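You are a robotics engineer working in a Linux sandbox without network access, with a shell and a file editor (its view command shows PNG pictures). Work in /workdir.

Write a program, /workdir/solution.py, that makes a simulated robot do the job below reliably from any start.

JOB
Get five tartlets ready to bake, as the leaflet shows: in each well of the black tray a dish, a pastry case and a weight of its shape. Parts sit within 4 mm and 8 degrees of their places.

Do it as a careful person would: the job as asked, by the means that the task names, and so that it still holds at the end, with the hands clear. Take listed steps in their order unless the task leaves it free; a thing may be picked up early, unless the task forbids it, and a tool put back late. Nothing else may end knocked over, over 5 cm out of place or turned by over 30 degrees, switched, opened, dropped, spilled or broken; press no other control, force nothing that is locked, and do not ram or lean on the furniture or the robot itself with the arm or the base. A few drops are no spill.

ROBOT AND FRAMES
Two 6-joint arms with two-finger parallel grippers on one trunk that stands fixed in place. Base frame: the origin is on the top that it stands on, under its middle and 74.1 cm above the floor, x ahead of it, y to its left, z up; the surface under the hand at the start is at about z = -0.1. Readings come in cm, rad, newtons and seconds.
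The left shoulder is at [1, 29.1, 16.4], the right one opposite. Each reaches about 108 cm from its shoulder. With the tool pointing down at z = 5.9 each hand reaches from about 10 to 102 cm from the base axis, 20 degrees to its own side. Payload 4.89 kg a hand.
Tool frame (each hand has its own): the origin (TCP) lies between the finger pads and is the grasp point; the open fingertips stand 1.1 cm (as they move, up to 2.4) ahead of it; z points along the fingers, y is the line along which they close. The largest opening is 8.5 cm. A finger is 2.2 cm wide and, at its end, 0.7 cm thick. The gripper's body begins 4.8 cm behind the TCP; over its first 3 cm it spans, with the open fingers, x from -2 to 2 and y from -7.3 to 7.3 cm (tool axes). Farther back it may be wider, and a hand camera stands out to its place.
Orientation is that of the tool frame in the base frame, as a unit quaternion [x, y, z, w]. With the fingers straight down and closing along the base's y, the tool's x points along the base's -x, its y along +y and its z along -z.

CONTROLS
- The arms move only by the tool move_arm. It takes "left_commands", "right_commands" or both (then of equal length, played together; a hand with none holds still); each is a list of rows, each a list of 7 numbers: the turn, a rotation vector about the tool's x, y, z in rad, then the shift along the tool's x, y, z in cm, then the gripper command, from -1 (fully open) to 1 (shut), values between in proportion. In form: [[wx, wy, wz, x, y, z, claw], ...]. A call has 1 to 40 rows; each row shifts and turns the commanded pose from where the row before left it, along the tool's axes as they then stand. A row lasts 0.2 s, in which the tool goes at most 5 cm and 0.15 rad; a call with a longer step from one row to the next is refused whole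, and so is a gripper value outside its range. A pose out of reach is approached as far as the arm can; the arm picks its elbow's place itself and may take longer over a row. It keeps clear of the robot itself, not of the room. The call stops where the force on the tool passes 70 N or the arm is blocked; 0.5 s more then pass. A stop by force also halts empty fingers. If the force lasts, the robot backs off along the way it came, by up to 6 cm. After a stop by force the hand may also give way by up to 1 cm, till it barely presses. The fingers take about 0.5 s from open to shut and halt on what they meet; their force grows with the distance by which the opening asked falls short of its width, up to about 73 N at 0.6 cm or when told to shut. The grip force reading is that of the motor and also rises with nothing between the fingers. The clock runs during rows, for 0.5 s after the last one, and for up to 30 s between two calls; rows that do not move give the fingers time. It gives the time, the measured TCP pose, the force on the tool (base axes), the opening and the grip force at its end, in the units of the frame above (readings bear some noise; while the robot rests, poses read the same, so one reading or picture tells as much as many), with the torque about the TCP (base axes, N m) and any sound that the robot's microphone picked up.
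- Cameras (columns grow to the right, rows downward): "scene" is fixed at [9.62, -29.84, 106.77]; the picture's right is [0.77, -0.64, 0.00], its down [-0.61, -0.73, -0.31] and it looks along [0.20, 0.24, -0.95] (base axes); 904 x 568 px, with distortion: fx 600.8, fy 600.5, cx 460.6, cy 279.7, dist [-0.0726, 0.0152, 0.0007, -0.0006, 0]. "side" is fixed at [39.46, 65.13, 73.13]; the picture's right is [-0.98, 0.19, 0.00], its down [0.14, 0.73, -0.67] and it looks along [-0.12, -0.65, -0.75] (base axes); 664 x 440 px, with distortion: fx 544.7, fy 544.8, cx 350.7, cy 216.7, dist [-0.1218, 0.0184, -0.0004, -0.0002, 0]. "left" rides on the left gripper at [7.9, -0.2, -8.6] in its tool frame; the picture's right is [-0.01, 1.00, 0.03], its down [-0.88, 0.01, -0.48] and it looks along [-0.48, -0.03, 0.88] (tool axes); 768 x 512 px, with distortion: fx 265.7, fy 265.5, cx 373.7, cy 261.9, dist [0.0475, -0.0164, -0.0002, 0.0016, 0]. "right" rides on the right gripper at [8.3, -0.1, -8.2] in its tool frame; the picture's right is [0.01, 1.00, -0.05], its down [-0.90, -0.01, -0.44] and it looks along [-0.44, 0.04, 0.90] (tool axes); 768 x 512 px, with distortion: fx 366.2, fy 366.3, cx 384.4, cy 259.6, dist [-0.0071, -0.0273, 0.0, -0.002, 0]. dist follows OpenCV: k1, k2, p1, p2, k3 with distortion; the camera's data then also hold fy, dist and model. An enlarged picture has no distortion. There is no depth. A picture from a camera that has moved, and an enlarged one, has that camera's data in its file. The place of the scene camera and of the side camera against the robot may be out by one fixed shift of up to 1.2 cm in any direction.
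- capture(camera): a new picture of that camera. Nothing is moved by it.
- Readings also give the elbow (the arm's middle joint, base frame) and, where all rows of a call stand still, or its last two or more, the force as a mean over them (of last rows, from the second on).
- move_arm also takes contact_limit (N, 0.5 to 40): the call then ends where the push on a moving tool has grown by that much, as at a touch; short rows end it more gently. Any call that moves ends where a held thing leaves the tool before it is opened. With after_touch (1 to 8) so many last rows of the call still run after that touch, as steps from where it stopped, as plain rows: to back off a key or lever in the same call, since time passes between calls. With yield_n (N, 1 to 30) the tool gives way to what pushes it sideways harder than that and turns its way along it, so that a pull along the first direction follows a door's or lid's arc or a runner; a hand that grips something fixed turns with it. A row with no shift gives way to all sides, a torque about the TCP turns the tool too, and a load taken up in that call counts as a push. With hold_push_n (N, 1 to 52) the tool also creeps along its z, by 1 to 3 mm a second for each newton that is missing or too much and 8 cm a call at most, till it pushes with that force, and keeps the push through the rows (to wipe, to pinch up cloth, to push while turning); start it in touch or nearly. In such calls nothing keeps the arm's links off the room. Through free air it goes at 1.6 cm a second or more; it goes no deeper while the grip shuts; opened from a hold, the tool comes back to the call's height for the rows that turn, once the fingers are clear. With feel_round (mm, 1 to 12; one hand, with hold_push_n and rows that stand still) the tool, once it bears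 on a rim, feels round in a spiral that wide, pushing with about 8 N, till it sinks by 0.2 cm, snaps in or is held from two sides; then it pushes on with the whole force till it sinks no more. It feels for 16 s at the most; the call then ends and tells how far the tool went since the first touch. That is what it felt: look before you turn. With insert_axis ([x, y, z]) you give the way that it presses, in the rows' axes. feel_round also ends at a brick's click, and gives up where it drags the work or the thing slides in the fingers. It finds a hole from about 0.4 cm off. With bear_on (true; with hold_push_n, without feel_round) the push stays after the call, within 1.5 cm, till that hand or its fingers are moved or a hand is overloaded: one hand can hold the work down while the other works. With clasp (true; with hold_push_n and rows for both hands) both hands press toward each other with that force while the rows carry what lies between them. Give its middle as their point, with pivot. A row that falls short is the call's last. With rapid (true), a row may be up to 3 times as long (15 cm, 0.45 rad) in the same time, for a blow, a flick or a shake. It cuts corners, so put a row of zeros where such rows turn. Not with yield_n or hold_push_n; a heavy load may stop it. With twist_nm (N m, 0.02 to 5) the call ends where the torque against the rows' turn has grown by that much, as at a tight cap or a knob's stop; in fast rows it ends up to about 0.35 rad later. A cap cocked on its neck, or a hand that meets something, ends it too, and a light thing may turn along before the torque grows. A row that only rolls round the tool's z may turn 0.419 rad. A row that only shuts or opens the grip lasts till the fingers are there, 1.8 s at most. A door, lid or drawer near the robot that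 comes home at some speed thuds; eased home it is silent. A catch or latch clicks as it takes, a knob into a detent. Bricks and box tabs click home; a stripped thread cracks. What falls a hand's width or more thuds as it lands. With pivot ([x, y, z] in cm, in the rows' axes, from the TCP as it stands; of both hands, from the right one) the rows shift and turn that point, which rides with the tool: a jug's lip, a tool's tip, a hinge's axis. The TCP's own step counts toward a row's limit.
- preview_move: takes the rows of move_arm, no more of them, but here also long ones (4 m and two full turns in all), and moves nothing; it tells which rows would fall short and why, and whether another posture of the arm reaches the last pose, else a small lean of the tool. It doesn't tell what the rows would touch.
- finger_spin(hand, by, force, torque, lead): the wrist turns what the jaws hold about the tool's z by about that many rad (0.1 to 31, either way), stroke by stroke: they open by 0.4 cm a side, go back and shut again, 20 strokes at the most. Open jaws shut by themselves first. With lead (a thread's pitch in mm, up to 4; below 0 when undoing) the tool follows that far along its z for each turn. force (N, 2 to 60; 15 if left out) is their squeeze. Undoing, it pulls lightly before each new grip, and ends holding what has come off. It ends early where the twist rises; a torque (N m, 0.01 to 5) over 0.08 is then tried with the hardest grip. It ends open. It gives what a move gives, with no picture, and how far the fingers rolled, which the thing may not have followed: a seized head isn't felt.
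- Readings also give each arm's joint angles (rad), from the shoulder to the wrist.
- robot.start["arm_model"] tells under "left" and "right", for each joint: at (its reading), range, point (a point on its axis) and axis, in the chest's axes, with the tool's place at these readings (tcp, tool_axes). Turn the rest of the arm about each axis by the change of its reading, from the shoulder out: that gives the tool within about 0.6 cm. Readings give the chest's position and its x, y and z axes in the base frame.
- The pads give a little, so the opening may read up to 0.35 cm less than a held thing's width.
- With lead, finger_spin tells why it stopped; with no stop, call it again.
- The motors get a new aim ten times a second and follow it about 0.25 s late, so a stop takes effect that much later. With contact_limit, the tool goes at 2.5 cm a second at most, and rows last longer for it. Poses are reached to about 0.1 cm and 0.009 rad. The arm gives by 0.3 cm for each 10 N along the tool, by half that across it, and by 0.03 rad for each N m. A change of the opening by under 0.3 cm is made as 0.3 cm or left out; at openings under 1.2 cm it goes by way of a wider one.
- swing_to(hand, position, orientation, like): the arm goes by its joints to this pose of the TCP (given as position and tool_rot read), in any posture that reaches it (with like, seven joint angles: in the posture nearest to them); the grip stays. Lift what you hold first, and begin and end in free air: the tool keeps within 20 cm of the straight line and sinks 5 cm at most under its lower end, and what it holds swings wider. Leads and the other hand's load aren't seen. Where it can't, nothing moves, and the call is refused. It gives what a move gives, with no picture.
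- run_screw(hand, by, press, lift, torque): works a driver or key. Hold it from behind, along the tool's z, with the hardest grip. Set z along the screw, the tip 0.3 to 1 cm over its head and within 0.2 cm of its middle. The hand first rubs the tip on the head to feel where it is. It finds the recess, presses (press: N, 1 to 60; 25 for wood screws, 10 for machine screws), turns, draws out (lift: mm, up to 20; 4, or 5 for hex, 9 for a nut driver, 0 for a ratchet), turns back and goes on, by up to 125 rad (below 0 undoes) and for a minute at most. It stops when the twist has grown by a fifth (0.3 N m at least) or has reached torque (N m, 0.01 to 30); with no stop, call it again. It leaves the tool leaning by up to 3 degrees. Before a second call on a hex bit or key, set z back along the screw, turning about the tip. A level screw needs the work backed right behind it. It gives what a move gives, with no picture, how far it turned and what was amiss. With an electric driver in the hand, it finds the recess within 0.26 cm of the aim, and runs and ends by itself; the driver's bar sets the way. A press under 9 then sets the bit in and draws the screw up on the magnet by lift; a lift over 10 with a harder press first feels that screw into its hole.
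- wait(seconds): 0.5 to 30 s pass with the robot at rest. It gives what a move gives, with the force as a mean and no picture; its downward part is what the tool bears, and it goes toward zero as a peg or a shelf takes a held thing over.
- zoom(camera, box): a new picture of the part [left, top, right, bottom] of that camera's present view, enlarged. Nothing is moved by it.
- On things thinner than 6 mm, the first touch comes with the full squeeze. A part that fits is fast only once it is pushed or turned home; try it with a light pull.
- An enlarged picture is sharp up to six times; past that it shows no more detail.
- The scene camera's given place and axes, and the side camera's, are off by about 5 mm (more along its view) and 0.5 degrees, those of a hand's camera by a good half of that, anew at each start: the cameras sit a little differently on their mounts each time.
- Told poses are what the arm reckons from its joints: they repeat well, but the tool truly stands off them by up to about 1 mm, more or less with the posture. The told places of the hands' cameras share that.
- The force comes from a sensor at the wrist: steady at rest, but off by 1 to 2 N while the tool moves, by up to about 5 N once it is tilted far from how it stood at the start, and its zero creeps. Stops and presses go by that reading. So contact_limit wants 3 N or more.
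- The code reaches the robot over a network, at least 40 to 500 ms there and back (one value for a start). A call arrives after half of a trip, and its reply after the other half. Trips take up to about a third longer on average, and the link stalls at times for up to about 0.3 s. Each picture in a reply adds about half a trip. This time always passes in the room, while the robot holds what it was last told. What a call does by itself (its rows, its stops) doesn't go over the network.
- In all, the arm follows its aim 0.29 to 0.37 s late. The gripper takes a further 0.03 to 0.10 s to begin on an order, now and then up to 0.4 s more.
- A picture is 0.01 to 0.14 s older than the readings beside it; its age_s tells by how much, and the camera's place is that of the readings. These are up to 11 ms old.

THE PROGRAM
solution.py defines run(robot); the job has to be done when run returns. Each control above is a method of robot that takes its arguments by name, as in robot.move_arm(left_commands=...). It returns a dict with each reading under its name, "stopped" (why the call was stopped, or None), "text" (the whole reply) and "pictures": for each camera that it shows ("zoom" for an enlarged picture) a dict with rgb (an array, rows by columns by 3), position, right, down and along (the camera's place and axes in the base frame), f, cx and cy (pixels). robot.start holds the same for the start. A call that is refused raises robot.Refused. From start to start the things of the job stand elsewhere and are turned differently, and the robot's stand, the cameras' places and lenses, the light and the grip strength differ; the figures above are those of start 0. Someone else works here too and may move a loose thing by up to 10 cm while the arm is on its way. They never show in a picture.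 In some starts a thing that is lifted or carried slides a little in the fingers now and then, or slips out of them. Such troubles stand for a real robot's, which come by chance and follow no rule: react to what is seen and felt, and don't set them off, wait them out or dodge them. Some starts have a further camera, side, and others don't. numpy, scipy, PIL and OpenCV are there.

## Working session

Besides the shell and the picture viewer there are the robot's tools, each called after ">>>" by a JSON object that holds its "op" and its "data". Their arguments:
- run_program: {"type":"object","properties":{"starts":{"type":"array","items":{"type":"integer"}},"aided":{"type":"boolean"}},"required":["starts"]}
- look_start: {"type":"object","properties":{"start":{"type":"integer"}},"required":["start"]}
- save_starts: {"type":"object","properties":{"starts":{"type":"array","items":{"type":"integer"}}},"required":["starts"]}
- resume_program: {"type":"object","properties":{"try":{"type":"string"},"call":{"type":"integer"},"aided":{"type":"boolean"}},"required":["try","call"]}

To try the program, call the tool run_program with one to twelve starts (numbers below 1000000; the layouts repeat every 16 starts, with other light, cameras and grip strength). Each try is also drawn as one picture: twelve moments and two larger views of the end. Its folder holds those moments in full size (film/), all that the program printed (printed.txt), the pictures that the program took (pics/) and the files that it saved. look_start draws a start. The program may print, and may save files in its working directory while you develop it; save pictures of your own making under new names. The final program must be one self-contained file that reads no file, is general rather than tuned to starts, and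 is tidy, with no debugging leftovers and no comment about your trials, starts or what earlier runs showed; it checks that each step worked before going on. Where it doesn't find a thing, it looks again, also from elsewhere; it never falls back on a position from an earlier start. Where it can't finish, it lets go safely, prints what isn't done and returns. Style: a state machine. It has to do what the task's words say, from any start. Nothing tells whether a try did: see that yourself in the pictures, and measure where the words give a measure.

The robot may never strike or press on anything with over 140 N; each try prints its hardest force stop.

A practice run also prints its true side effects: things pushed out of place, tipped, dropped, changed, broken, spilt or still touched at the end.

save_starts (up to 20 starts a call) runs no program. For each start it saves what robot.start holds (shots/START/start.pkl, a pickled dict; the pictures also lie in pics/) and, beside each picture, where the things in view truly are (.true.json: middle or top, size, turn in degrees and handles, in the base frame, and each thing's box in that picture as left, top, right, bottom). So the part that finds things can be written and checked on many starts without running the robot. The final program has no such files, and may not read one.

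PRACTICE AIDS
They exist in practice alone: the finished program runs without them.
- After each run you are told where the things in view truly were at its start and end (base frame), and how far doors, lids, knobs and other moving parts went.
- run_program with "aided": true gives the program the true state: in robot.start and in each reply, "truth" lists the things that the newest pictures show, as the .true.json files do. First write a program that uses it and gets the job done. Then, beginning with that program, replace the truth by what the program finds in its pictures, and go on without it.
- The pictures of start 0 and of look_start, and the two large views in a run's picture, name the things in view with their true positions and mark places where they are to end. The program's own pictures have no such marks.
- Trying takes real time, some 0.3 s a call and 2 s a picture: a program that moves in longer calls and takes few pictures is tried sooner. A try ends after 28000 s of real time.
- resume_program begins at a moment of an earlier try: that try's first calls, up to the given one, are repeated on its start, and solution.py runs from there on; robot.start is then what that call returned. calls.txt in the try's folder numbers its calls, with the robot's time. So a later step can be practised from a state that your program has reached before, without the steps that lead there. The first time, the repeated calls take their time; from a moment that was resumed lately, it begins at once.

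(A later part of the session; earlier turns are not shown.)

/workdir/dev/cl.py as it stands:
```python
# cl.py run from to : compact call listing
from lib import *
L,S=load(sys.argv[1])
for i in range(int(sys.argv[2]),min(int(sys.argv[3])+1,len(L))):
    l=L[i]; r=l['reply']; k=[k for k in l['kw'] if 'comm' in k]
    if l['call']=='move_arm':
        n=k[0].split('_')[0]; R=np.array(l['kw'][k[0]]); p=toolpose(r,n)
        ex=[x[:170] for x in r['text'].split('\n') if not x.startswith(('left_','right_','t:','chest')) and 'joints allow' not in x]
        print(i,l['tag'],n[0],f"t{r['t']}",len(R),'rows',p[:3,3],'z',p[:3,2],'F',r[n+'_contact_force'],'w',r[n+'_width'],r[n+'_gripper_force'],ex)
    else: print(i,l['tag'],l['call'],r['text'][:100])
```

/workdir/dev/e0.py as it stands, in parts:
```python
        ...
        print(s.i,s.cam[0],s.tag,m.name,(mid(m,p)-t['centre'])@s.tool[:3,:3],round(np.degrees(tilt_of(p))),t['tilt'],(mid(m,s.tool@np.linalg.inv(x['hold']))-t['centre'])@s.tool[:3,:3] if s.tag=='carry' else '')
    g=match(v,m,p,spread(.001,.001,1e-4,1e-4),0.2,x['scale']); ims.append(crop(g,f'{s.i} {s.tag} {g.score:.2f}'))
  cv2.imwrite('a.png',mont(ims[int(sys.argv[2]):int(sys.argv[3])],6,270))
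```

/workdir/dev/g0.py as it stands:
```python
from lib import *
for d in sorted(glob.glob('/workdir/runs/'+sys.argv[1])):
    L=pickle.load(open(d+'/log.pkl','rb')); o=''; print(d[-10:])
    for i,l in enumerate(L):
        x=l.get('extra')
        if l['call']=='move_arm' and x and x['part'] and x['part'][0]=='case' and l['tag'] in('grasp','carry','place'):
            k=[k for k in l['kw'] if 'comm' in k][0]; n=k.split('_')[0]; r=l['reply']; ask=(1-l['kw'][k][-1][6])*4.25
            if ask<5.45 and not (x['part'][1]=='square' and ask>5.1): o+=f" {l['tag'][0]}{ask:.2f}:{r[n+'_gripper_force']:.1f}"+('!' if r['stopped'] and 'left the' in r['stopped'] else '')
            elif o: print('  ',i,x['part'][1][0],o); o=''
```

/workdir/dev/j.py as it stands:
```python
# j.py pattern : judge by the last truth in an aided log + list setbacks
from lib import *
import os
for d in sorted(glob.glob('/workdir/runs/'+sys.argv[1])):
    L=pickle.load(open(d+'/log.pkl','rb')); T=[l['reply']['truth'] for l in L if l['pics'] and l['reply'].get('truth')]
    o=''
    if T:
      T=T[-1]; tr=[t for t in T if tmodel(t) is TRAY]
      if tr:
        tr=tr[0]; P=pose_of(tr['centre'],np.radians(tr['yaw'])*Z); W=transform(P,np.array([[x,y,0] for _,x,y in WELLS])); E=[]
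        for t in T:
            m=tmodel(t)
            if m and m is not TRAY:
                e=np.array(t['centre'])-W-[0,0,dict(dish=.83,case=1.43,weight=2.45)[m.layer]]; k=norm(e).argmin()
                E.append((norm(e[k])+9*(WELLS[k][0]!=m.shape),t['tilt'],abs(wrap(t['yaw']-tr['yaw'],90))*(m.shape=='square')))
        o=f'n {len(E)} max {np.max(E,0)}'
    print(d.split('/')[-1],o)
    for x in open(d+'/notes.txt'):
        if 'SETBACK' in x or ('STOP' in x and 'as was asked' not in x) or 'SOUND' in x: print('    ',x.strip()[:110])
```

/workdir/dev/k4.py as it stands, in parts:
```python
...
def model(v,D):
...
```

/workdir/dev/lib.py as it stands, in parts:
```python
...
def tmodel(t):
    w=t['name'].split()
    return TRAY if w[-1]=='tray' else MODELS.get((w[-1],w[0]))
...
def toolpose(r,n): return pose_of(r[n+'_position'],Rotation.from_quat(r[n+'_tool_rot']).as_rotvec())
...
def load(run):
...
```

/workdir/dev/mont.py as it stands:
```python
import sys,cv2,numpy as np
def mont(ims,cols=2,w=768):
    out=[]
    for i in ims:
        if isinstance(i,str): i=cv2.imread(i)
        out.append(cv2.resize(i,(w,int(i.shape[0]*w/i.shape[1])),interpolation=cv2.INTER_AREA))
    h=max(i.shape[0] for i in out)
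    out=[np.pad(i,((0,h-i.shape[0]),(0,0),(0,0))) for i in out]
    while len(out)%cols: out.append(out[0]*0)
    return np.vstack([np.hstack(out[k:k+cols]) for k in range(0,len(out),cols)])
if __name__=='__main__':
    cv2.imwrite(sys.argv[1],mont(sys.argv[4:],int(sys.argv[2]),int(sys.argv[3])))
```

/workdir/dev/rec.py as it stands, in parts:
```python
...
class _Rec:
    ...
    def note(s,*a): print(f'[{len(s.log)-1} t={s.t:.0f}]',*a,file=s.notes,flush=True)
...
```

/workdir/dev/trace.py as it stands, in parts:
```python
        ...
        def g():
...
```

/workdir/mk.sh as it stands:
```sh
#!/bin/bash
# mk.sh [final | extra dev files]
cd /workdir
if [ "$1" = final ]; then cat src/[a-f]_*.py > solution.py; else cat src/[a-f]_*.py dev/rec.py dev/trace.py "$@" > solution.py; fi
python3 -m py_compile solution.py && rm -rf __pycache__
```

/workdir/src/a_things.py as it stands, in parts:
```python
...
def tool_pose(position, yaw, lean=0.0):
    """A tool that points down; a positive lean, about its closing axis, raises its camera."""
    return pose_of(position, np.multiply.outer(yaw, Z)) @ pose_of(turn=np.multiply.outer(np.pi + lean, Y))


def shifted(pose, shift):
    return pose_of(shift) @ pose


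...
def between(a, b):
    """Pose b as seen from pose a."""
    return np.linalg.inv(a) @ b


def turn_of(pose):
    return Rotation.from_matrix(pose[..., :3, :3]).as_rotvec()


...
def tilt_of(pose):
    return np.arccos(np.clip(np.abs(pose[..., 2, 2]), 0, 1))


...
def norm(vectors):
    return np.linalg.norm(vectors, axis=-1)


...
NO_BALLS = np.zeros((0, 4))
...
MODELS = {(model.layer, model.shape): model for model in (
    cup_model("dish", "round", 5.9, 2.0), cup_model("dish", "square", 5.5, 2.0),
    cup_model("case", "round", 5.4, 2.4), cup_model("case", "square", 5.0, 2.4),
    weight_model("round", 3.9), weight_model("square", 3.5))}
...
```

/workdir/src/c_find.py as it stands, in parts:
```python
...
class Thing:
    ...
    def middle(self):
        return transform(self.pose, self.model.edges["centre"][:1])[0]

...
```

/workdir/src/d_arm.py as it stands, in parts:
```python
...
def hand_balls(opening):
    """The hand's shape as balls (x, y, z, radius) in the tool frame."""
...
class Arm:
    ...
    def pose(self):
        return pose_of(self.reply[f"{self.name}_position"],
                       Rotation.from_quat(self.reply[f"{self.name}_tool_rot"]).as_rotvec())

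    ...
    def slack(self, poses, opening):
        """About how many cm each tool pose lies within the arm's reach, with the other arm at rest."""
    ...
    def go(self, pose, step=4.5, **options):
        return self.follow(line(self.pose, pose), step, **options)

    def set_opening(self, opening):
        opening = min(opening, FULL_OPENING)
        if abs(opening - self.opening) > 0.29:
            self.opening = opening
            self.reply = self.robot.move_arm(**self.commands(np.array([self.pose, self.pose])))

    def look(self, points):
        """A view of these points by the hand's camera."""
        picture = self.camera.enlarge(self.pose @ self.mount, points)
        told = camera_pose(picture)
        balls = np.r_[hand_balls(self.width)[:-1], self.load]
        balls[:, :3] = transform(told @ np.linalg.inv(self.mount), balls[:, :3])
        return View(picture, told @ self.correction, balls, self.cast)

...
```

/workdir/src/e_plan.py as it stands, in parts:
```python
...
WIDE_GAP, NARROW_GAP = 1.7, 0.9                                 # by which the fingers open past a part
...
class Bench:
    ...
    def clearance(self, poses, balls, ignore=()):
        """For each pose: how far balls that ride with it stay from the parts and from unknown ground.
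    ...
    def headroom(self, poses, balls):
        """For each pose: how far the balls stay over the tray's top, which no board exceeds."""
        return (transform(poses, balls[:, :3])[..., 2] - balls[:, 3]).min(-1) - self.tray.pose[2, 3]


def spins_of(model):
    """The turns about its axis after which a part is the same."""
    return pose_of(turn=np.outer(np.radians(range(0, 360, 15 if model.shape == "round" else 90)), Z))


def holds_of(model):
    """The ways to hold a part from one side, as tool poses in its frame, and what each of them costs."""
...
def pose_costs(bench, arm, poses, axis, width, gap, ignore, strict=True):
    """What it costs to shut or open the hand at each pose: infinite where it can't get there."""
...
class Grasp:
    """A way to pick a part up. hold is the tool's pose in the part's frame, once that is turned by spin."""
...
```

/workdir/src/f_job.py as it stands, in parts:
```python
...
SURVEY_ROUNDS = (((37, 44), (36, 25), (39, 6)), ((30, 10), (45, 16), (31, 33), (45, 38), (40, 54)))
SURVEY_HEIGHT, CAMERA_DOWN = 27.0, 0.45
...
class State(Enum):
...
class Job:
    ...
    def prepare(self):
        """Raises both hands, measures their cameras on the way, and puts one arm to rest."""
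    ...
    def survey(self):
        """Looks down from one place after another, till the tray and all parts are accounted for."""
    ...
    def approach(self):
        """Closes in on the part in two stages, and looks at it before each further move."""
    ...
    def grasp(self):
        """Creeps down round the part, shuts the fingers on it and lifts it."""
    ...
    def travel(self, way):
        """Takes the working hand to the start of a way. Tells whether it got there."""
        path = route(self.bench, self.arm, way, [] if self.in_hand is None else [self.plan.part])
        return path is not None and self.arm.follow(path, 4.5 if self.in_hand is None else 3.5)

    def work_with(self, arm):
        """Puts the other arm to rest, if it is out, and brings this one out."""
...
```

>>> {"op": "run_program", "data": {"starts": [52,54,55,56,57,58], "aided": true}}

```text
start 52: the program ran to its end; ended at 480 s after 315 calls; force stops 0; side effects: none; picture: runs/012_start52/film.png
truly, at the start (base frame, cm): tartlet tray middle [25.2, 3.2, -0.3], turned -94.0 degrees; round tartlet dish middle [28.4, -17.3, 1.1], turned 15.0 degrees; round pastry case middle [33.8, 24.7, 1.3], turned 152.0 degrees; round pastry weight middle [40.7, 16.3, 2.0], turned -137.0 degrees; round tartlet dish middle [23.7, 48.9, 0.7], turned 48.0 degrees; round pastry case middle [34.5, 43.6, 1.3], turned 42.0 degrees; round pastry weight middle [38.7, 1.8, 2.0], turned 42.0 degrees; round tartlet dish middle [15.9, 27.4, 0.1], turned 125.0 degrees; round pastry case middle [18.6, -9.4, 1.4], turned -137.0 degrees; round pastry weight middle [39.6, -10.4, 2.0], turned -125.0 degrees; square tartlet dish middle [34.6, -35.1, 1.1], turned -159.0 degrees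; square pastry case middle [20.7, -32.1, 1.3], turned 133.0 degrees; square pastry weight middle [40.2, 7.6, 2.0], turned 56.0 degrees; square tartlet dish middle [17.0, 38.3, 0.1], turned -79.0 degrees; square pastry case middle [10.7, -26.1, 0.3], turned 7.0 degrees; square pastry weight middle [37.6, -2.8, 2.0], turned -88.0 degrees
truly, at the end (base frame, cm): tartlet tray middle [25.2, 3.2, -0.3], turned -94.0 degrees; round tartlet dish middle [28.7, -5.9, 0.5], turned 11.0 degrees; round pastry case middle [29.3, 2.9, 1.1], turned 149.0 degrees; round pastry weight middle [29.9, 11.7, 2.2], turned -141.0 degrees; round tartlet dish middle [29.3, 2.9, 0.5], turned 15.0 degrees; round pastry case middle [29.9, 11.7, 1.1], turned 23.0 degrees; round pastry weight middle [28.8, -5.9, 2.2], turned 38.0 degrees; round tartlet dish middle [29.9, 11.8, 0.5], turned 122.0 degrees; round pastry case middle [28.7, -5.9, 1.1], turned -141.0 degrees; round pastry weight middle [29.4, 2.9, 2.2], turned -127.0 degrees; square tartlet dish middle [21.2, 7.9, 0.5], turned 176.0 degrees; square pastry case middle [21.3, 7.8, 1.1], turned 176.0 degrees; square pastry weight middle [21.2, 7.9, 2.2], turned 85.0 degrees; square tartlet dish middle [20.7, -0.9, 0.5], turned -94.0 degrees; square pastry case middle [20.7, -0.9, 1.1], turned -4.0 degrees; square pastry weight middle [20.6, -0.8, 2.2], turned -94.0 degrees
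All five tartlets are ready to bake.

start 54: the program ran to its end; ended at 543 s after 355 calls; force stops 0; side effects: none; picture: runs/012_start54/film.png
truly, at the start (base frame, cm): tartlet tray middle [26.2, -9.7, 0.0], turned -89.0 degrees; round tartlet dish middle [20.0, -52.4, 1.5], turned 49.0 degrees; round pastry case middle [27.2, -33.6, 1.7], turned -13.0 degrees; round pastry weight middle [40.4, 5.5, 1.4], turned 53.0 degrees; round tartlet dish middle [28.0, 33.2, 1.5], turned 36.0 degrees; round pastry case middle [18.6, -39.4, 1.7], turned -104.0 degrees; round pastry weight middle [40.4, -17.1, 2.4], turned 89.0 degrees; round tartlet dish middle [14.5, 4.7, 0.5], turned 151.0 degrees; round pastry case middle [26.7, -47.1, 1.7], turned -65.0 degrees; round pastry weight middle [38.0, -21.6, 2.4], turned 154.0 degrees; square tartlet dish middle [31.1, 16.8, 1.5], turned 89.0 degrees; square pastry case middle [18.2, 33.4, 1.7], turned -65.0 degrees; square pastry weight middle [40.3, -11.1, 2.4], turned -125.0 degrees; square tartlet dish middle [31.6, 25.5, 1.5], turned -107.0 degrees; square pastry case middle [15.8, -25.7, 0.7], turned -6.0 degrees; square pastry weight middle [39.3, -3.9, 2.4], turned 93.0 degrees
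truly, at the end (base frame, cm): tartlet tray middle [26.2, -9.7, 0.0], turned -89.0 degrees; round tartlet dish middle [30.5, -18.5, 0.9], turned 50.0 degrees; round pastry case middle [30.2, -0.8, 1.5], turned -11.0 degrees; round pastry weight middle [30.3, -0.8, 2.5], turned 53.0 degrees; round tartlet dish middle [30.4, -9.7, 0.9], turned 38.0 degrees; round pastry case middle [30.4, -9.7, 1.5], turned -29.0 degrees; round pastry weight middle [30.4, -9.5, 2.5], turned 90.0 degrees; round tartlet dish middle [30.3, -0.8, 0.9], turned 153.0 degrees; round pastry case middle [30.5, -18.4, 1.5], turned -65.0 degrees; round pastry weight middle [30.4, -18.3, 2.5], turned 153.0 degrees; square tartlet dish middle [21.9, -5.4, 0.9], turned 91.0 degrees; square pastry case middle [21.9, -5.4, 1.5], turned -89.0 degrees; square pastry weight middle [21.9, -14.2, 2.5], turned -179.0 degrees; square tartlet dish middle [22.1, -14.2, 0.9], turned -89.0 degrees; square pastry case middle [22.0, -14.1, 1.5], turned 1.0 degrees; square pastry weight middle [21.8, -5.3, 2.5], turned 91.0 degrees
Setback: the round dish has to be found again: it isn't where it was.
All five tartlets are ready to bake.

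start 55: the program ran to its end; ended at 690 s after 438 calls; force stops 0; side effects: none; picture: runs/012_start55/film.png
truly, at the start (base frame, cm): tartlet tray middle [27.4, 1.1, -0.4], turned -90.0 degrees; round tartlet dish middle [37.5, 28.9, 1.0], turned 105.0 degrees; round pastry case middle [19.3, 43.1, 1.2], turned -69.0 degrees; round pastry weight middle [41.2, 11.3, 1.9], turned -56.0 degrees; round tartlet dish middle [21.8, -38.9, 1.0], turned -179.0 degrees; round pastry case middle [32.4, -26.7, 1.2], turned 92.0 degrees; round pastry weight middle [43.8, -1.0, 1.9], turned 117.0 degrees; round tartlet dish middle [20.1, 22.6, 0.6], turned -22.0 degrees; round pastry case middle [14.2, -22.3, 0.2], turned -91.0 degrees; round pastry weight middle [44.2, -14.2, 1.9], turned 123.0 degrees; square tartlet dish middle [31.6, 41.4, 1.0], turned -100.0 degrees; square pastry case middle [34.3, -38.7, 1.2], turned -129.0 degrees; square pastry weight middle [39.7, 4.7, 1.9], turned -98.0 degrees; square tartlet dish middle [26.0, 31.6, 1.0], turned 4.0 degrees; square pastry case middle [21.7, -13.8, 0.8], turned 125.0 degrees; square pastry weight middle [41.3, -9.7, 1.9], turned -95.0 degrees
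truly, at the end (base frame, cm): tartlet tray middle [27.4, 1.1, -0.4], turned -90.0 degrees; round tartlet dish middle [31.4, 9.9, 0.4], turned 109.0 degrees; round pastry case middle [31.3, 9.8, 1.0], turned -60.0 degrees; round pastry weight middle [31.1, 9.7, 2.3], turned -47.0 degrees; round tartlet dish middle [31.7, -7.8, 0.4], turned -134.0 degrees; round pastry case middle [31.6, -7.7, 1.0], turned 92.0 degrees; round pastry weight middle [43.8, -1.0, 1.9], turned 117.0 degrees; round tartlet dish middle [31.6, 1.1, 0.4], turned -5.0 degrees; round pastry case middle [31.6, 1.2, 1.0], turned -89.0 degrees; round pastry weight middle [44.2, -14.2, 1.9], turned 123.0 degrees; square tartlet dish middle [23.1, 5.4, 0.4], turned -90.0 degrees; square pastry case middle [23.2, -3.4, 1.0], turned -89.0 degrees; square pastry weight middle [39.7, 4.7, 1.9], turned -98.0 degrees; square tartlet dish middle [23.2, -3.4, 0.4], turned 0.0 degrees; square pastry case middle [23.2, 5.5, 1.0], turned 91.0 degrees; square pastry weight middle [41.3, -9.7, 1.9], turned -95.0 degrees
Setback: the round weight has to be found again: it slipped out of the fingers.
Setback: the round weight has to be found again: it slipped out of the fingers.
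Setback: some things are nowhere to be seen.
Setback: some things are nowhere to be seen.
Setback: some things are nowhere to be seen.
Not done: a round well lacks its weight; a round well lacks its weight; a round well lacks its weight; a square well lacks its weight; a square well lacks its weight.

start 56: the program ran to its end; ended at 443 s after 314 calls; force stops 0; side effects: none; picture: runs/012_start56/film.png
truly, at the start (base frame, cm): tartlet tray middle [27.8, 8.0, 0.4], turned -96.0 degrees; round tartlet dish middle [20.9, -15.9, 1.8], turned 45.0 degrees; round pastry case middle [29.4, -37.7, 2.0], turned 61.0 degrees; round pastry weight middle [42.6, 21.6, 2.7], turned -59.0 degrees; round tartlet dish middle [22.2, 38.8, 1.8], turned -157.0 degrees; round pastry case middle [10.7, -20.3, 1.0], turned -62.0 degrees; round pastry weight middle [42.7, 7.9, 2.7], turned 15.0 degrees; round tartlet dish middle [17.5, 25.0, 0.8], turned -53.0 degrees; round pastry case middle [30.4, 27.1, 2.0], turned 135.0 degrees; round pastry weight middle [40.6, 2.7, 2.7], turned 163.0 degrees; square tartlet dish middle [30.3, -22.6, 1.8], turned 70.0 degrees; square pastry case middle [36.8, 43.4, 2.0], turned -45.0 degrees; square pastry weight middle [41.8, 14.9, 2.7], turned 127.0 degrees; square tartlet dish middle [17.2, 49.0, 0.8], turned -139.0 degrees; square pastry case middle [19.0, -28.5, 2.0], turned -117.0 degrees; square pastry weight middle [42.0, -6.3, 2.7], turned 137.0 degrees
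truly, at the end (base frame, cm): tartlet tray middle [27.8, 8.0, 0.4], turned -96.0 degrees; round tartlet dish middle [30.9, -1.2, 1.2], turned 53.0 degrees; round pastry case middle [31.9, 7.6, 1.8], turned 72.0 degrees; round pastry weight middle [32.7, 16.4, 2.9], turned -66.0 degrees; round tartlet dish middle [31.9, 7.5, 1.2], turned 167.0 degrees; round pastry case middle [31.0, -1.1, 1.8], turned -53.0 degrees; round pastry weight middle [31.9, 7.6, 2.9], turned 9.0 degrees; round tartlet dish middle [32.8, 16.3, 1.2], turned -59.0 degrees; round pastry case middle [32.8, 16.3, 1.8], turned 128.0 degrees; round pastry weight middle [30.9, -1.2, 2.9], turned 158.0 degrees; square tartlet dish middle [23.1, 4.1, 1.2], turned 84.0 degrees; square pastry case middle [23.9, 12.9, 1.8], turned -96.0 degrees; square pastry weight middle [23.8, 12.9, 2.9], turned 174.0 degrees; square tartlet dish middle [24.0, 12.9, 1.2], turned 174.0 degrees; square pastry case middle [23.0, 4.2, 1.8], turned -96.0 degrees; square pastry weight middle [23.0, 4.3, 2.9], turned 174.0 degrees
All five tartlets are ready to bake.

start 57: the program ran to its end; ended at 538 s after 323 calls; force stops 0; side effects: none; picture: runs/012_start57/film.png
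truly, at the start (base frame, cm): tartlet tray middle [26.4, 1.6, 0.3], turned -103.0 degrees; round tartlet dish middle [40.5, 26.7, 1.8], turned 114.0 degrees; round pastry case middle [24.8, -20.1, 2.0], turned -157.0 degrees; round pastry weight middle [41.2, 13.0, 2.7], turned -62.0 degrees; round tartlet dish middle [22.1, -35.3, 1.8], turned -12.0 degrees; round pastry case middle [30.6, -35.5, 2.0], turned -2.0 degrees; round pastry weight middle [40.1, -6.8, 2.7], turned -171.0 degrees; round tartlet dish middle [19.5, 18.4, 0.8], turned -126.0 degrees; round pastry case middle [10.9, -16.2, 1.0], turned -163.0 degrees; round pastry weight middle [37.4, -13.1, 2.7], turned -78.0 degrees; square tartlet dish middle [37.5, 36.6, 1.8], turned -34.0 degrees; square pastry case middle [27.7, 42.2, 2.0], turned 119.0 degrees; square pastry weight middle [40.7, 7.2, 2.7], turned 117.0 degrees; square tartlet dish middle [17.1, 29.3, 0.8], turned 113.0 degrees; square pastry case middle [11.0, -25.2, 1.0], turned 155.0 degrees; square pastry weight middle [41.6, 1.1, 2.7], turned -40.0 degrees
truly, at the end (base frame, cm): tartlet tray middle [26.4, 1.6, 0.3], turned -103.0 degrees; round tartlet dish middle [30.6, 0.8, 1.2], turned 117.0 degrees; round pastry case middle [30.6, 0.7, 1.7], turned -153.0 degrees; round pastry weight middle [32.5, 9.3, 2.8], turned -59.0 degrees; round tartlet dish middle [28.6, -7.8, 1.2], turned 4.0 degrees; round pastry case middle [28.6, -7.9, 1.7], turned -1.0 degrees; round pastry weight middle [30.5, 0.6, 2.8], turned -168.0 degrees; round tartlet dish middle [32.4, 9.3, 1.2], turned -124.0 degrees; round pastry case middle [32.4, 9.3, 1.7], turned -163.0 degrees; round pastry weight middle [28.6, -7.9, 2.8], turned -74.0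 degrees; square tartlet dish middle [23.2, 6.9, 1.2], turned -103.0 degrees; square pastry case middle [23.2, 6.8, 1.7], turned 166.0 degrees; square pastry weight middle [21.3, -1.6, 2.8], turned 169.0 degrees; square tartlet dish middle [21.4, -1.8, 1.2], turned 77.0 degrees; square pastry case middle [21.4, -1.7, 1.7], turned 167.0 degrees; square pastry weight middle [23.3, 6.7, 2.8], turned -15.0 degrees
All five tartlets are ready to bake.

start 58: the program ran to its end; ended at 623 s after 388 calls; force stops 0; side effects: none; picture: runs/012_start58/film.png
truly, at the start (base frame, cm): tartlet tray middle [22.0, 0.4, 0.5], turned -92.0 degrees; round tartlet dish middle [30.3, 28.1, 2.0], turned 43.0 degrees; round pastry case middle [31.2, -20.6, 2.2], turned 106.0 degrees; round pastry weight middle [39.8, 15.1, 1.9], turned 22.0 degrees; round tartlet dish middle [25.7, 41.6, 2.0], turned -113.0 degrees; round pastry case middle [10.7, -19.6, 1.2], turned 57.0 degrees; round pastry weight middle [39.7, -6.9, 2.9], turned -8.0 degrees; round tartlet dish middle [15.6, 19.9, 1.0], turned 61.0 degrees; round pastry case middle [19.1, -17.5, 2.2], turned -156.0 degrees; round pastry weight middle [37.9, -12.1, 2.9], turned -154.0 degrees; square tartlet dish middle [34.3, 41.7, 2.0], turned 0.0 degrees; square pastry case middle [33.8, -29.6, 2.2], turned -47.0 degrees; square pastry weight middle [35.1, 6.6, 2.9], turned -47.0 degrees; square tartlet dish middle [15.7, 29.8, 1.6], turned -20.0 degrees; square pastry case middle [18.1, -38.0, 2.2], turned 103.0 degrees; square pastry weight middle [38.2, -1.5, 2.9], turned 143.0 degrees
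truly, at the end (base frame, cm): tartlet tray middle [22.0, 0.4, 0.5], turned -92.0 degrees; round tartlet dish middle [25.9, -8.5, 1.4], turned 41.0 degrees; round pastry case middle [26.5, 9.1, 2.0], turned 106.0 degrees; round pastry weight middle [26.4, 9.0, 3.0], turned 21.0 degrees; round tartlet dish middle [26.5, 9.1, 1.4], turned -116.0 degrees; round pastry case middle [26.1, 0.3, 2.0], turned 56.0 degrees; round pastry weight middle [26.1, 0.3, 3.0], turned -2.0 degrees; round tartlet dish middle [26.2, 0.2, 1.4], turned 59.0 degrees; round pastry case middle [25.9, -8.5, 2.0], turned -157.0 degrees; round pastry weight middle [25.8, -8.5, 3.0], turned -154.0 degrees; square tartlet dish middle [18.0, 4.9, 1.4], turned -2.0 degrees; square pastry case middle [18.0, 5.0, 2.0], turned -92.0 degrees; square pastry weight middle [17.7, -4.1, 3.0], turned -92.0 degrees; square tartlet dish middle [17.7, -3.8, 1.4], turned -2.0 degrees; square pastry case middle [17.8, -3.9, 2.0], turned 178.0 degrees; square pastry weight middle [17.8, 4.9, 3.0], turned 178.0 degrees
Setback: the round dish has to be found again: it isn't where it was.
Setback: the round weight has to be found again: it slipped out of the fingers.
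Setback: the round weight has to be found again: it slipped out of the fingers.
All five tartlets are ready to bake.
```

```bash
cd /workdir/dev && export OMP_NUM_THREADS=1 OPENBLAS_NUM_THREADS=1; python3 j.py '012_*'; for s in 55 58; do grep -n -B6 -A2 "SETBACK.*slipped" ../runs/012_start$s/notes.txt | cut -c1-150; done
```

```text
012_start52 n 15 max [0.16 0.   1.  ]
     [210 t=327] STOP stopped in row 1 (left hand): the held thing left the tool; the commanded pose is now the mea
012_start54 n 15 max [0.2 0.  0. ]
     [108 t=170] SETBACK the round dish has to be found again: it isn't where it was
012_start55 n 15 max [18.91 77.    8.  ]
     [180 t=326] STOP stopped in row 1 (left hand): the held thing left the tool; the commanded pose is now the mea
     [199 t=359] STOP stopped in row 1 (left hand): the held thing left the tool; the commanded pose is now the mea
     [241 t=430] STOP stopped in row 6 (left hand): the held thing left the tool; the commanded pose is now the mea
     [243 t=432] SETBACK the round weight has to be found again: it slipped out of the fingers
     [264 t=463] STOP stopped in row 5 (left hand): the held thing left the tool; the commanded pose is now the mea
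     [266 t=465] SETBACK the round weight has to be found again: it slipped out of the fingers
     [324 t=542] SETBACK some things are nowhere to be seen
     [380 t=614] SETBACK some things are nowhere to be seen
     [436 t=686] SETBACK some things are nowhere to be seen
012_start56 n 15 max [0.3 0.  0. ]
     [152 t=223] STOP stopped in row 1 (left hand): the held thing left the tool; the commanded pose is now the mea
012_start57 n 15 max [0.19 0.   2.  ]
012_start58 n 15 max [0.26 0.   0.  ]
     [38 t=68] SETBACK the round dish has to be found again: it isn't where it was
     [223 t=370] STOP stopped in row 1 (left hand): the held thing left the tool; the commanded pose is now the mea
     [315 t=518] STOP stopped in row 6 (left hand): the held thing left the tool; the commanded pose is now the mea
     [317 t=520] SETBACK the round weight has to be found again: it slipped out of the fingers
     [336 t=547] STOP stopped in row 6 (left hand): the held thing left the tool; the commanded pose is now the mea
     [338 t=549] SETBACK the round weight has to be found again: it slipped out of the fingers
99-[232 t=415] inspect -> CHOOSE 
100-[235 t=420] choose -> APPROACH left round weight [41.28 11.31  3.6 ] tilt 0 cost 0.00 lean 0.00 open 3.2
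101-[238 t=423] approach -> GRASP [41.25 11.3   3.64] tilt 0 scale 1.000 [0.85 0.86 0.84 0.82]
102-[241 t=430] STOP stopped in row 6 (left hand): the held thing left the tool; the commanded pose is now the measured one
103-[241 t=430] grasp -> CARRY w 1.07 F 0.0
104-[242 t=430]    HELD round weight 0.21 0.78 [-0.04 -0.03  0.03] [-0.4  2.7  0. ]
105:[243 t=432] SETBACK the round weight has to be found again: it slipped out of the fingers
106-[243 t=432] carry -> SURVEY 
107-[253 t=444] survey -> CHOOSE 
108-[256 t=450] choose -> APPROACH left round weight [41.23 11.33  3.7 ] tilt 0 cost 0.00 lean 0.00 open 3.2
109-[259 t=453] approach -> GRASP [41.23 11.27  3.67] tilt 0 scale 1.000 [0.74 0.86 0.84 0.82]
110-[262 t=461] grasp -> CARRY w 1.48 F 34.0
111-[264 t=463] STOP stopped in row 5 (left hand): the held thing left the tool; the commanded pose is now the measured one
112-[265 t=463]    HELD round weight 0.19 0.69 [-0.08 -0.02 -0.14] [-0.1  1.7  0. ]
113:[266 t=465] SETBACK the round weight has to be found again: it slipped out of the fingers
114-[266 t=465] carry -> SURVEY 
115-[324 t=542] SETBACK some things are nowhere to be seen
125-[306 t=504] check -> CHOOSE 
126-[309 t=509] choose -> APPROACH left round weight [39.81 -6.93  4.85] tilt 0 cost 0.00 lean 0.00 open 3.2
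127-[312 t=511] approach -> GRASP [39.63 -6.92  4.72] tilt 0 scale 1.003 [0.78 0.83 0.87 0.85 0.84]
128-[315 t=518] STOP stopped in row 6 (left hand): the held thing left the tool; the commanded pose is now the measured one
129-[315 t=518] grasp -> CARRY w 1.12 F 0.0
130-[316 t=518]    HELD round weight 0.17 0.53 [-0.05  0.02 -0.1 ] [-0.1  0.5  0. ]
131:[317 t=520] SETBACK the round weight has to be found again: it slipped out of the fingers
132-[317 t=520] carry -> SURVEY 
133-[327 t=532] survey -> CHOOSE 
134-[330 t=538] choose -> APPROACH left round weight [39.66 -6.63  5.11] tilt 0 cost 0.00 lean 0.00 open 3.2
135-[333 t=540] approach -> GRASP [39.6  -6.72  4.7 ] tilt 0 scale 1.010 [0.78 0.79 0.84 0.84]
136-[336 t=547] STOP stopped in row 6 (left hand): the held thing left the tool; the commanded pose is now the measured one
137-[336 t=547] grasp -> CARRY w 1.15 F 0.4
138-[337 t=547]    HELD round weight 0.20 0.52 [-0.09  0.02 -0.16] [ 0.  3. -0.]
139:[338 t=549] SETBACK the round weight has to be found again: it slipped out of the fingers
140-[338 t=549] carry -> SURVEY 
141-[348 t=560] survey -> CHOOSE 
```

```bash
cd /workdir/dev && export OMP_NUM_THREADS=1 OPENBLAS_NUM_THREADS=1; python3 cl.py 012_start55 239 243 | cut -c1-200; python3 cl.py 012_start55 260 266| cut -c1-200; python3 cl.py 012_start58 313 315| cut -c1-200; cat > sh.py <<'E'
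# sh.py run cols width call call ... : montage of the pictures taken at those calls
from lib import *
L,S=load(sys.argv[1]); ims=[]
for i in map(int,sys.argv[4:]):
    s=min(S,key=lambda s:abs(s.i-i)); im=cv2.imread(s.file); cv2.putText(im,f'{s.i} {s.tag}',(4,30),0,1,(0,255,255),2); ims.append(im)
cv2.imwrite('a.png',mont(ims,int(sys.argv[2]),int(sys.argv[3])))
E
python3 sh.py 012_start55 2 560 242 265 274 277; python3 g0.py '012_*' | grep -v start | cut -c1-110 | awk '/!/ || NR%5==0'
```

```text
239 grasp l t427.0 12 rows [41.24 11.23  4.55] z [ 0.   -0.01 -1.  ] F [0.2, -0.5, 1.2] w 3.15 0.1 []
240 grasp l t428.3 1 rows [41.24 11.23  4.56] z [ 0. -0. -1.] F [0.3, -0.5, 0.8] w 1.48 36.9 []
241 grasp l t430.3 8 rows [41.25 11.32 10.1 ] z [ 0.   -0.01 -1.  ] F [0.3, 0.2, -0.3] w 1.07 0.0 ['stopped in row 6 (left hand): the held thing left the tool; the commanded pose is now the measured o
242 carry zoom 2.51 times; it has an f, cx and cy of its own
243 carry l t432.1 1 rows [41.25 11.32 10.1 ] z [ 0. -0. -1.] F [0.4, 0.0, -0.3] w 2.41 0.0 []
260 grasp l t456.9 12 rows [41.18 11.27  4.61] z [ 0. -0. -1.] F [0.1, -0.4, 0.0] w 3.26 0.1 []
261 grasp l t458.3 1 rows [41.2  11.27  4.62] z [-0.  0. -1.] F [0.4, -0.3, 0.3] w 1.48 34.6 []
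262 grasp l t460.9 8 rows [41.13 11.3  11.66] z [-0.  0. -1.] F [0.3, -0.1, -1.0] w 1.48 34.0 []
263 carry preview_move every row is in reach
264 carry l t463.4 5 rows [31.69  9.98 12.01] z [ 0.01  0.   -1.  ] F [0.7, 0.1, -0.1] w 1.07 0.1 ['stopped in row 5 (left hand): the held thing left the tool; the commanded pose is now the measured o
265 carry zoom 2.52 times; it has an f, cx and cy of its own
266 carry l t465.3 1 rows [31.69  9.98 12.01] z [ 0.  0. -1.] F [1.0, -0.1, 0.1] w 2.37 0.0 []
313 grasp l t514.9 11 rows [39.62 -6.94  5.68] z [ 0.01  0.   -1.  ] F [0.4, 0.6, -0.3] w 3.17 0.2 []
314 grasp l t516.1 1 rows [39.61 -6.94  5.69] z [ 0.01  0.   -1.  ] F [-0.1, 0.1, 0.6] w 1.48 29.9 []
315 grasp l t518.0 8 rows [39.61 -6.93 10.85] z [-0.  0. -1.] F [0.5, 0.2, -1.0] w 1.12 0.0 ['stopped in row 6 (left hand): the held thing left the tool; the commanded pose is now the measured one']
   218 s  g4.82:0.0! g4.51:3.1 g4.51:2.5 c4.51:2.6 p4.51:2.0 p4.51:2.6
   258 s  g4.81:1.9 g4.50:2.7 g4.50:2.2 c4.50:1.7 p4.50:2.4 p4.50:2.4
   188 r  g5.25:0.7 g4.94:0.8! g4.63:5.0 g4.63:4.6 c4.63:4.6 p4.63:4.6 p4.63:4.5
   207 r  g5.24:0.1! g4.93:3.7 g4.93:3.0 c4.93:3.7 p4.93:3.6 p4.93:2.9
   226 s  g4.83:0.9 g4.52:3.9 g4.52:3.7 c4.52:4.4 p4.52:4.0 p4.52:4.3
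   160 r  g5.25:0.0! g4.94:3.0 g4.94:1.9 c4.94:2.2 p4.94:2.3 p4.94:2.4
   217 r  g5.23:0.9 g4.92:2.7 g4.92:2.6 c4.92:2.9 p4.92:2.6 p4.92:3.0
   226 r  g5.26:0.6 g4.95:2.6 g4.95:1.5 c4.95:1.5 p4.95:1.4 p4.95:1.4
   230 r  g5.28:0.8 g4.97:2.7! g4.97:1.3 c4.97:1.7 p4.97:1.2 p4.97:1.0
   249 s  g4.86:1.1 g4.55:2.6 g4.55:2.3 c4.55:2.1 p4.55:2.2 p4.55:2.5
```

View /workdir/dev/a.png

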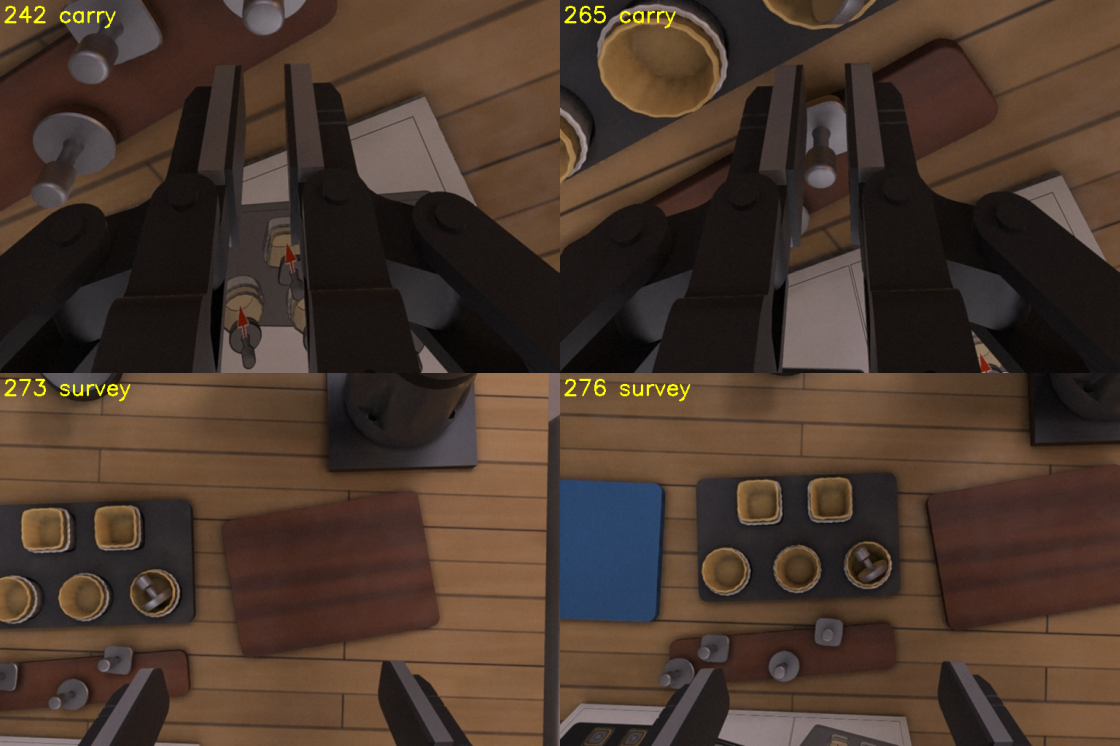

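```bash
cd /workdir/dev && export OMP_NUM_THREADS=1 OPENBLAS_NUM_THREADS=1; cat > h0.py <<'E'
# true in-hand slide between grasp and carry
from lib import *
for d in sorted(glob.glob('/workdir/runs/'+sys.argv[1])):
    L=pickle.load(open(d+'/log.pkl','rb')); o=d[-7:]; T=None; g=None
    for i,l in enumerate(L):
        x=l.get('extra'); r=l['reply']
        if l['pics'] and r.get('truth'): T=r['truth']
        if not x or not x['part'] or x['part'][0]!=sys.argv[2]: continue
        m=MODELS[x['part']]
        def near(p):
            C=[t for t in T if tmodel(t) is m]; 
            if not C: return np.full(3,np.nan),0
            t=min(C,key=lambda t:norm(t['centre']-p[:3,3])); return (t['centre']-p[:3,3])@p[:3,:3],t['tilt']
        if l['call']=='move_arm':
            k=[k for k in l['kw'] if 'comm' in k][0]; n=k.split('_')[0]; tool=toolpose(r,n)
            if l['tag']=='grasp' and len(l['kw'][k])==1: g=near(tool)[0]; F=r[n+'_gripper_force']
        if l['call']=='zoom' and l['tag']=='carry' and g is not None:
            e,tl=near(tool); e=e-g; o+=f' | F{F:.0f} x{g[0]:.1f} z{g[2]:.1f}'+(f' d{e[0]:.1f},{e[2]:.1f} t{tl}' if norm(e)<2.5 else ' SLIP'); g=None
    print(o)
E
python3 h0.py '01[12]_*' weight;  python3 h0.py '01[12]_*' dish; python3 h0.py '01[12]_*' case
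```

```text
start36
start48
start49 | F20 x-0.2 z2.7 d-0.1,0.1 t0 | F21 x0.0 z2.8 d-0.1,-0.0 t0 | F22 x-0.2 z2.9 d0.0,-0.0 t0 | F16 x-0.1 z2.6 d0.0,-0.0 t0 | F17 x-0.7 z2.6 d0.1,0.0 t1
start50 | F23 x0.1 z2.3 d0.0,-0.1 t0 | F23 x0.1 z2.5 d-0.0,-0.0 t0 | F23 x0.1 z2.6 d-0.0,-0.1 t0 | F24 x0.1 z2.3 d-0.0,0.0 t0 | F23 x-0.0 z2.3 d0.1,-0.1 t0
start51 | F29 x0.0 z2.7 d-0.1,0.0 t0 | F27 x0.1 z2.5 d0.0,0.1 t0 | F27 x-0.1 z2.5 d0.0,0.0 t0 | F30 x-0.1 z2.7 d0.0,0.1 t0 | F26 x-0.1 z2.5 d0.0,0.1 t0
start53 | F22 x-0.0 z2.8 d-0.0,-0.0 t1 | F16 x-0.2 z2.8 d-0.0,0.0 t0 | F18 x0.1 z2.8 d-0.1,0.0 t0 | F22 x0.0 z2.8 d0.0,-0.0 t0 | F22 x-0.1 z3.0 d-0.0,-0.0 t0
start52 | F22 x-0.0 z2.6 d0.1,-0.0 t1 | F23 x-0.1 z2.9 d-0.0,-0.1 t0 | F28 x-0.0 z2.9 d-0.0,-0.0 t1 | F28 x-0.1 z2.7 d0.1,-0.1 t0 | F22 x-0.1 z2.8 d0.0,-0.0 t0
start54 | F22 x0.2 z2.6 d0.0,-0.0 t0 | F22 x0.1 z2.6 d0.0,0.0 t1 | F22 x0.3 z2.5 d-0.1,0.0 t0 | F21 x0.2 z2.5 d-0.1,0.1 t1 | F22 x0.2 z2.5 d-0.1,0.0 t0
start55 | F37 x0.1 z2.7 SLIP | F35 x-0.0 z2.7 SLIP
start56 | F28 x-0.0 z2.7 d0.0,-0.1 t0 | F30 x-0.1 z2.7 d0.0,-0.0 t0 | F29 x-0.0 z2.7 d-0.0,0.0 t1 | F30 x-0.0 z2.8 d-0.0,0.0 t0 | F31 x-0.2 z2.8 d0.0,-0.1 t0
start57 | F22 x0.1 z2.6 d-0.1,0.0 t1 | F22 x0.1 z2.6 d0.0,0.1 t0 | F24 x0.0 z2.5 d0.1,0.1 t0 | F23 x0.1 z2.6 d-0.1,0.0 t0 | F21 x0.0 z2.6 d0.0,0.1 t1
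start58 | F29 x0.2 z2.6 d-0.1,-0.1 t0 | F30 x0.0 z2.7 d0.0,0.0 t0 | F28 x0.1 z2.6 d0.0,0.0 t0 | F30 x-0.0 z2.8 SLIP | F28 x0.1 z2.7 SLIP | F29 x-0.0 z2.8 d0.0,0.0 t0 | F26 x0.1 z2.5 d0.0,-0.0 t0
start36 | F21 x0.0 z1.9 d-0.0,-0.0 t0 | F21 x-0.0 z1.7 d0.1,-0.1 t0 | F20 x0.0 z2.1 d-0.1,-0.1 t0 | F21 x-0.9 z1.7 d-0.0,-0.0 t1
start48 | F19 x0.1 z1.9 d-0.0,-0.0 t0 | F18 x0.2 z1.7 d-0.1,0.0 t0 | F24 x0.1 z2.2 d-0.0,-0.0 t0 | F25 x-0.1 z1.8 d0.1,0.1 t0 | F17 x0.1 z1.7 d-0.1,0.0 t0
start49 | F16 x-0.0 z2.0 d-0.0,0.0 t5 | F21 x0.0 z1.8 d-0.1,0.1 t0 | F17 x-0.6 z2.0 d-0.1,-0.0 t1 | F16 x-0.1 z1.9 d-0.0,-0.0 t0 | F17 x-0.4 z1.7 d0.1,-0.0 t0
start50 | F17 x-0.1 z1.9 d-0.0,-0.1 t0 | F16 x-0.3 z2.1 d-0.0,-0.1 t0 | F16 x-0.0 z1.8 d-0.0,0.0 t0 | F22 x-0.1 z1.8 d0.0,-0.1 t6 | F23 x0.0 z1.9 d0.0,0.1 t0
start51 | F26 x-0.3 z2.0 d0.0,0.1 t0 | F23 x-0.8 z1.8 d0.0,0.0 t1 | F22 x-0.0 z1.7 d0.0,-0.0 t0 | F27 x-0.7 z2.1 d0.0,0.0 t0 | F24 x-0.1 z1.7 d-0.0,0.0 t0
start53 | F16 x-0.0 z1.8 d-0.0,-0.0 t0 | F16 x-0.1 z1.7 d0.0,0.0 t0 | F16 x-0.2 z2.0 d0.0,0.0 t2 | F22 x-0.1 z1.9 d0.1,0.0 t0 | F16 x0.6 z2.3 d0.0,-0.1 t0
start52 | F22 x0.0 z2.0 d-0.0,-0.0 t1 | F19 x-0.1 z1.8 d-0.0,0.0 t1 | F14 x-0.2 z2.2 d0.1,0.0 t0 | F21 x-0.4 z3.2 d0.1,-0.1 t0 | F18 x-0.8 z1.9 d0.0,-0.0 t1
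start54 | F21 x-0.8 z1.9 d0.0,0.0 t0 | F21 x-0.0 z2.1 d-0.1,0.0 t0 | F21 x-0.1 z1.9 d0.0,0.0 t0 | F21 x-0.1 z2.0 d-0.1,0.0 t1 | F21 x-0.1 z1.9 d-0.1,-0.0 t1
start55 | F25 x-0.1 z1.9 d0.0,-0.0 t0 | F34 x-0.0 z1.9 d-0.1,-0.0 t0 | F13 x0.0 z1.9 d0.0,-0.0 t0 | F24 x0.0 z1.9 d-0.1,-0.0 t0 | F32 x-0.0 z1.9 d-0.0,-0.1 t1
start56 | F28 x-0.0 z1.9 d-0.0,-0.0 t0 | F14 x0.0 z1.9 d0.1,0.0 t0 | F20 x-0.0 z2.4 d-0.0,0.0 t0 | F22 x-0.1 z1.8 d0.0,-0.0 t1 | F36 x-1.1 z2.1 d-0.0,-0.0 t0
start57 | F20 x0.0 z1.7 d-0.1,0.0 t0 | F22 x-0.1 z1.9 d0.0,0.0 t0 | F22 x-0.0 z2.1 d-0.0,0.1 t1 | F13 x-0.0 z2.0 d0.1,0.1 t0 | F20 x-0.0 z1.9 d-0.0,0.1 t1
start58 | F27 x0.0 z1.9 d0.0,0.1 t1 | F18 x-0.0 z1.9 d-0.0,0.1 t0 | F21 x0.0 z2.1 d-0.0,-0.0 t0 | F20 x-0.0 z2.0 d0.1,0.0 t0 | F28 x-0.6 z2.1 d-0.0,0.1 t0
start36
start48 | F2 x0.0 z2.3 d0.0,-0.0 t0
start49 | F3 x-0.0 z2.4 d-0.1,-0.0 t0 | F2 x0.0 z2.5 d0.0,-0.0 t0 | F4 x-0.0 z2.4 d-0.0,-0.0 t0 | F2 x-0.6 z2.4 d-0.0,0.0 t0 | F3 x-0.0 z2.6 d-0.1,0.0 t0
start50 | F3 x-0.0 z2.5 d-0.1,-0.1 t2 | F3 x-1.0 z2.3 d-0.0,-0.0 t0 | F4 x-0.2 z2.3 d0.0,-0.1 t0 | F4 x0.0 z2.2 d-0.1,-0.1 t0 | F2 x-0.0 z2.4 d-0.0,-0.1 t1
start51 | F2 x0.1 z2.4 d-0.0,0.0 t0 | F2 x-0.0 z2.4 d0.0,0.0 t0 | F2 x-0.1 z2.2 d0.0,-0.0 t0 | F2 x-0.1 z2.1 d-0.1,-0.0 t0 | F2 x-0.3 z2.4 d-0.1,0.1 t0
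start53 | F2 x-0.1 z2.3 d-0.1,-0.0 t0 | F2 x-0.0 z2.4 d0.0,-0.0 t0 | F3 x0.0 z2.3 d-0.0,-0.0 t0 | F2 x0.0 z2.4 d0.0,-0.0 t2
start52 | F2 x-0.1 z2.5 d0.0,-0.0 t0 | F3 x-0.0 z2.5 d-0.0,-0.0 t0 | F5 x0.1 z2.5 d0.0,0.0 t1 | F4 x-0.1 z2.6 d-0.0,-0.0 t0 | F3 x-0.1 z2.6 d-0.2,-0.0 t0
start54 | F2 x-0.5 z2.4 d0.1,0.1 t0 | F3 x0.3 z2.6 d0.0,-0.0 t0 | F2 x-0.2 z2.4 d-0.0,0.0 t0 | F3 x0.0 z2.4 d-0.0,0.0 t0 | F3 x-0.1 z2.5 d0.1,0.0 t0
start55 | F4 x0.0 z2.5 d0.0,0.0 t2 | F4 x0.1 z2.3 d-0.0,0.0 t1 | F5 x-0.1 z2.3 d-0.0,-0.0 t0 | F4 x-1.1 z2.6 d0.1,0.0 t0 | F4 x-0.0 z2.6 d-0.0,-0.0 t1
start56 | F4 x0.1 z2.5 d-0.0,-0.0 t1 | F3 x-0.1 z2.4 d0.0,0.0 t0 | F3 x-0.0 z2.5 d0.0,-0.0 t1 | F3 x-0.1 z2.4 d0.0,0.0 t0 | F3 x-0.1 z2.4 d0.0,-0.1 t1
start57 | F2 x0.1 z2.3 d0.0,-0.0 t0 | F2 x-0.1 z2.3 d0.1,0.1 t1 | F4 x-0.1 z2.4 d0.0,0.2 t4 | F3 x0.0 z2.3 d0.0,0.0 t0 | F3 x0.1 z2.2 d0.1,0.1 t0
start58 | F3 x0.4 z2.6 d0.0,0.1 t0 | F5 x0.1 z2.3 d0.1,0.1 t0 | F3 x0.2 z2.3 d0.0,0.1 t0 | F3 x0.1 z2.3 d-0.1,0.0 t0 | F3 x0.2 z2.3 d-0.0,0.2 t4
```

```bash
cd /workdir && cat > dev/hook2.py <<'E'
def _tip(R,J,todo):
    global LEANS
    L0=LEANS; LEANS=(-0.5,)
    J.prepare(); J.survey(); B=J.bench; done=[]
    for layer,shape,tilt in todo:
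        parts=[p for p in B.loose if p.model is MODELS[layer,shape] and p not in done and tilt_of(p.pose)<0.1]
        best=None
        for p in parts:
            holds,c=holds_of(p.model); sp=spins_of(p.model); poses=p.pose@sp[:,None]@holds[:1]
            for arm in (J.arm,J.arm.other):
                t=pose_costs(B,arm,poses,Z,p.model.grip_width,WIDE_GAP,[p])[:,0]+0.3*(arm is not J.arm)+0.1*abs(p.middle[0]-31)
                if best is None or t.min()<best.cost: best=Grasp(t.min(),arm,p,sp[t.argmin()],holds[0],p.model.grip_width+WIDE_GAP)
        if best is None or not np.isfinite(best.cost): R.note('no grasp'); continue
        J.plan=best; J.work_with(best.arm); a=J.arm; a.set_opening(best.opening); p=best.part; done.append(p)
        if not J.travel(best.way) or J.approach() is not State.GRASP or J.grasp() is not State.CARRY: R.note('failed'); continue
        lean=tilt-0.5; up=a.pose; C=[]
        for yaw in np.arange(24)*np.pi/12:
            for z in (3,4,5,6,7,8,9,10,12,14,16):
                q=tool_pose((min(p.middle[0],37),p.middle[1],B.tray.pose[2,3]+z),yaw,lean); hb=hand_balls(7)
                if a.slack(np.array([q,shifted(q,9*Z)]),7).min()>0.5 and B.clearance(q[None],hb,[p])[0]>0.7 and B.headroom(q,hb)>1: C.append((z+0.3*norm(turn_of(between(up,q))),q)); break
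        ok=False
        for _,q in sorted(C,key=lambda c:c[0])[:8]:
            if J.travel(np.array([shifted(q,9*Z),q])): ok=a.go(q,1.5); break
        R.note('TIP',p.model.name,ok,len(C),a.pose[:3,3])
        a.set_opening(8.0); J.in_hand=None; a.load=NO_BALLS; a.go(shifted(a.pose,9*Z),1.5); a.go(shifted(up,8*Z))
    LEANS=L0
def _hook(R,J):
    def run():
        _tip(R,J,[('dish','round',2.3),('dish','square',2.3),('case','round',2.3),('case','square',2.3),('weight','round',1.9),('weight','square',1.9)])
        R.tag='fallen'
        for arm in (J.arm,J.arm.other):
            for x,y in SURVEY_ROUNDS[0]+SURVEY_ROUNDS[1][:2]:
                if J.work_with(arm) and J.travel(tool_pose((x,-y*arm.inward,SURVEY_HEIGHT),0.0,CAMERA_DOWN)[None]):
                    arm.set_opening(8.5); below=(arm.pose@arm.mount)[:3,3]*(1,1,0); arm.look(below+list(itertools.product((-29,19),(-20,20),(0,))))
        J.travel(J.arm.ready_pose[None]); J.arm.other.go(J.arm.other.ready_pose)
    J.run=run
E
./mk.sh dev/hook2.py; cp -r src src_v1
```

```text
(no output)
```

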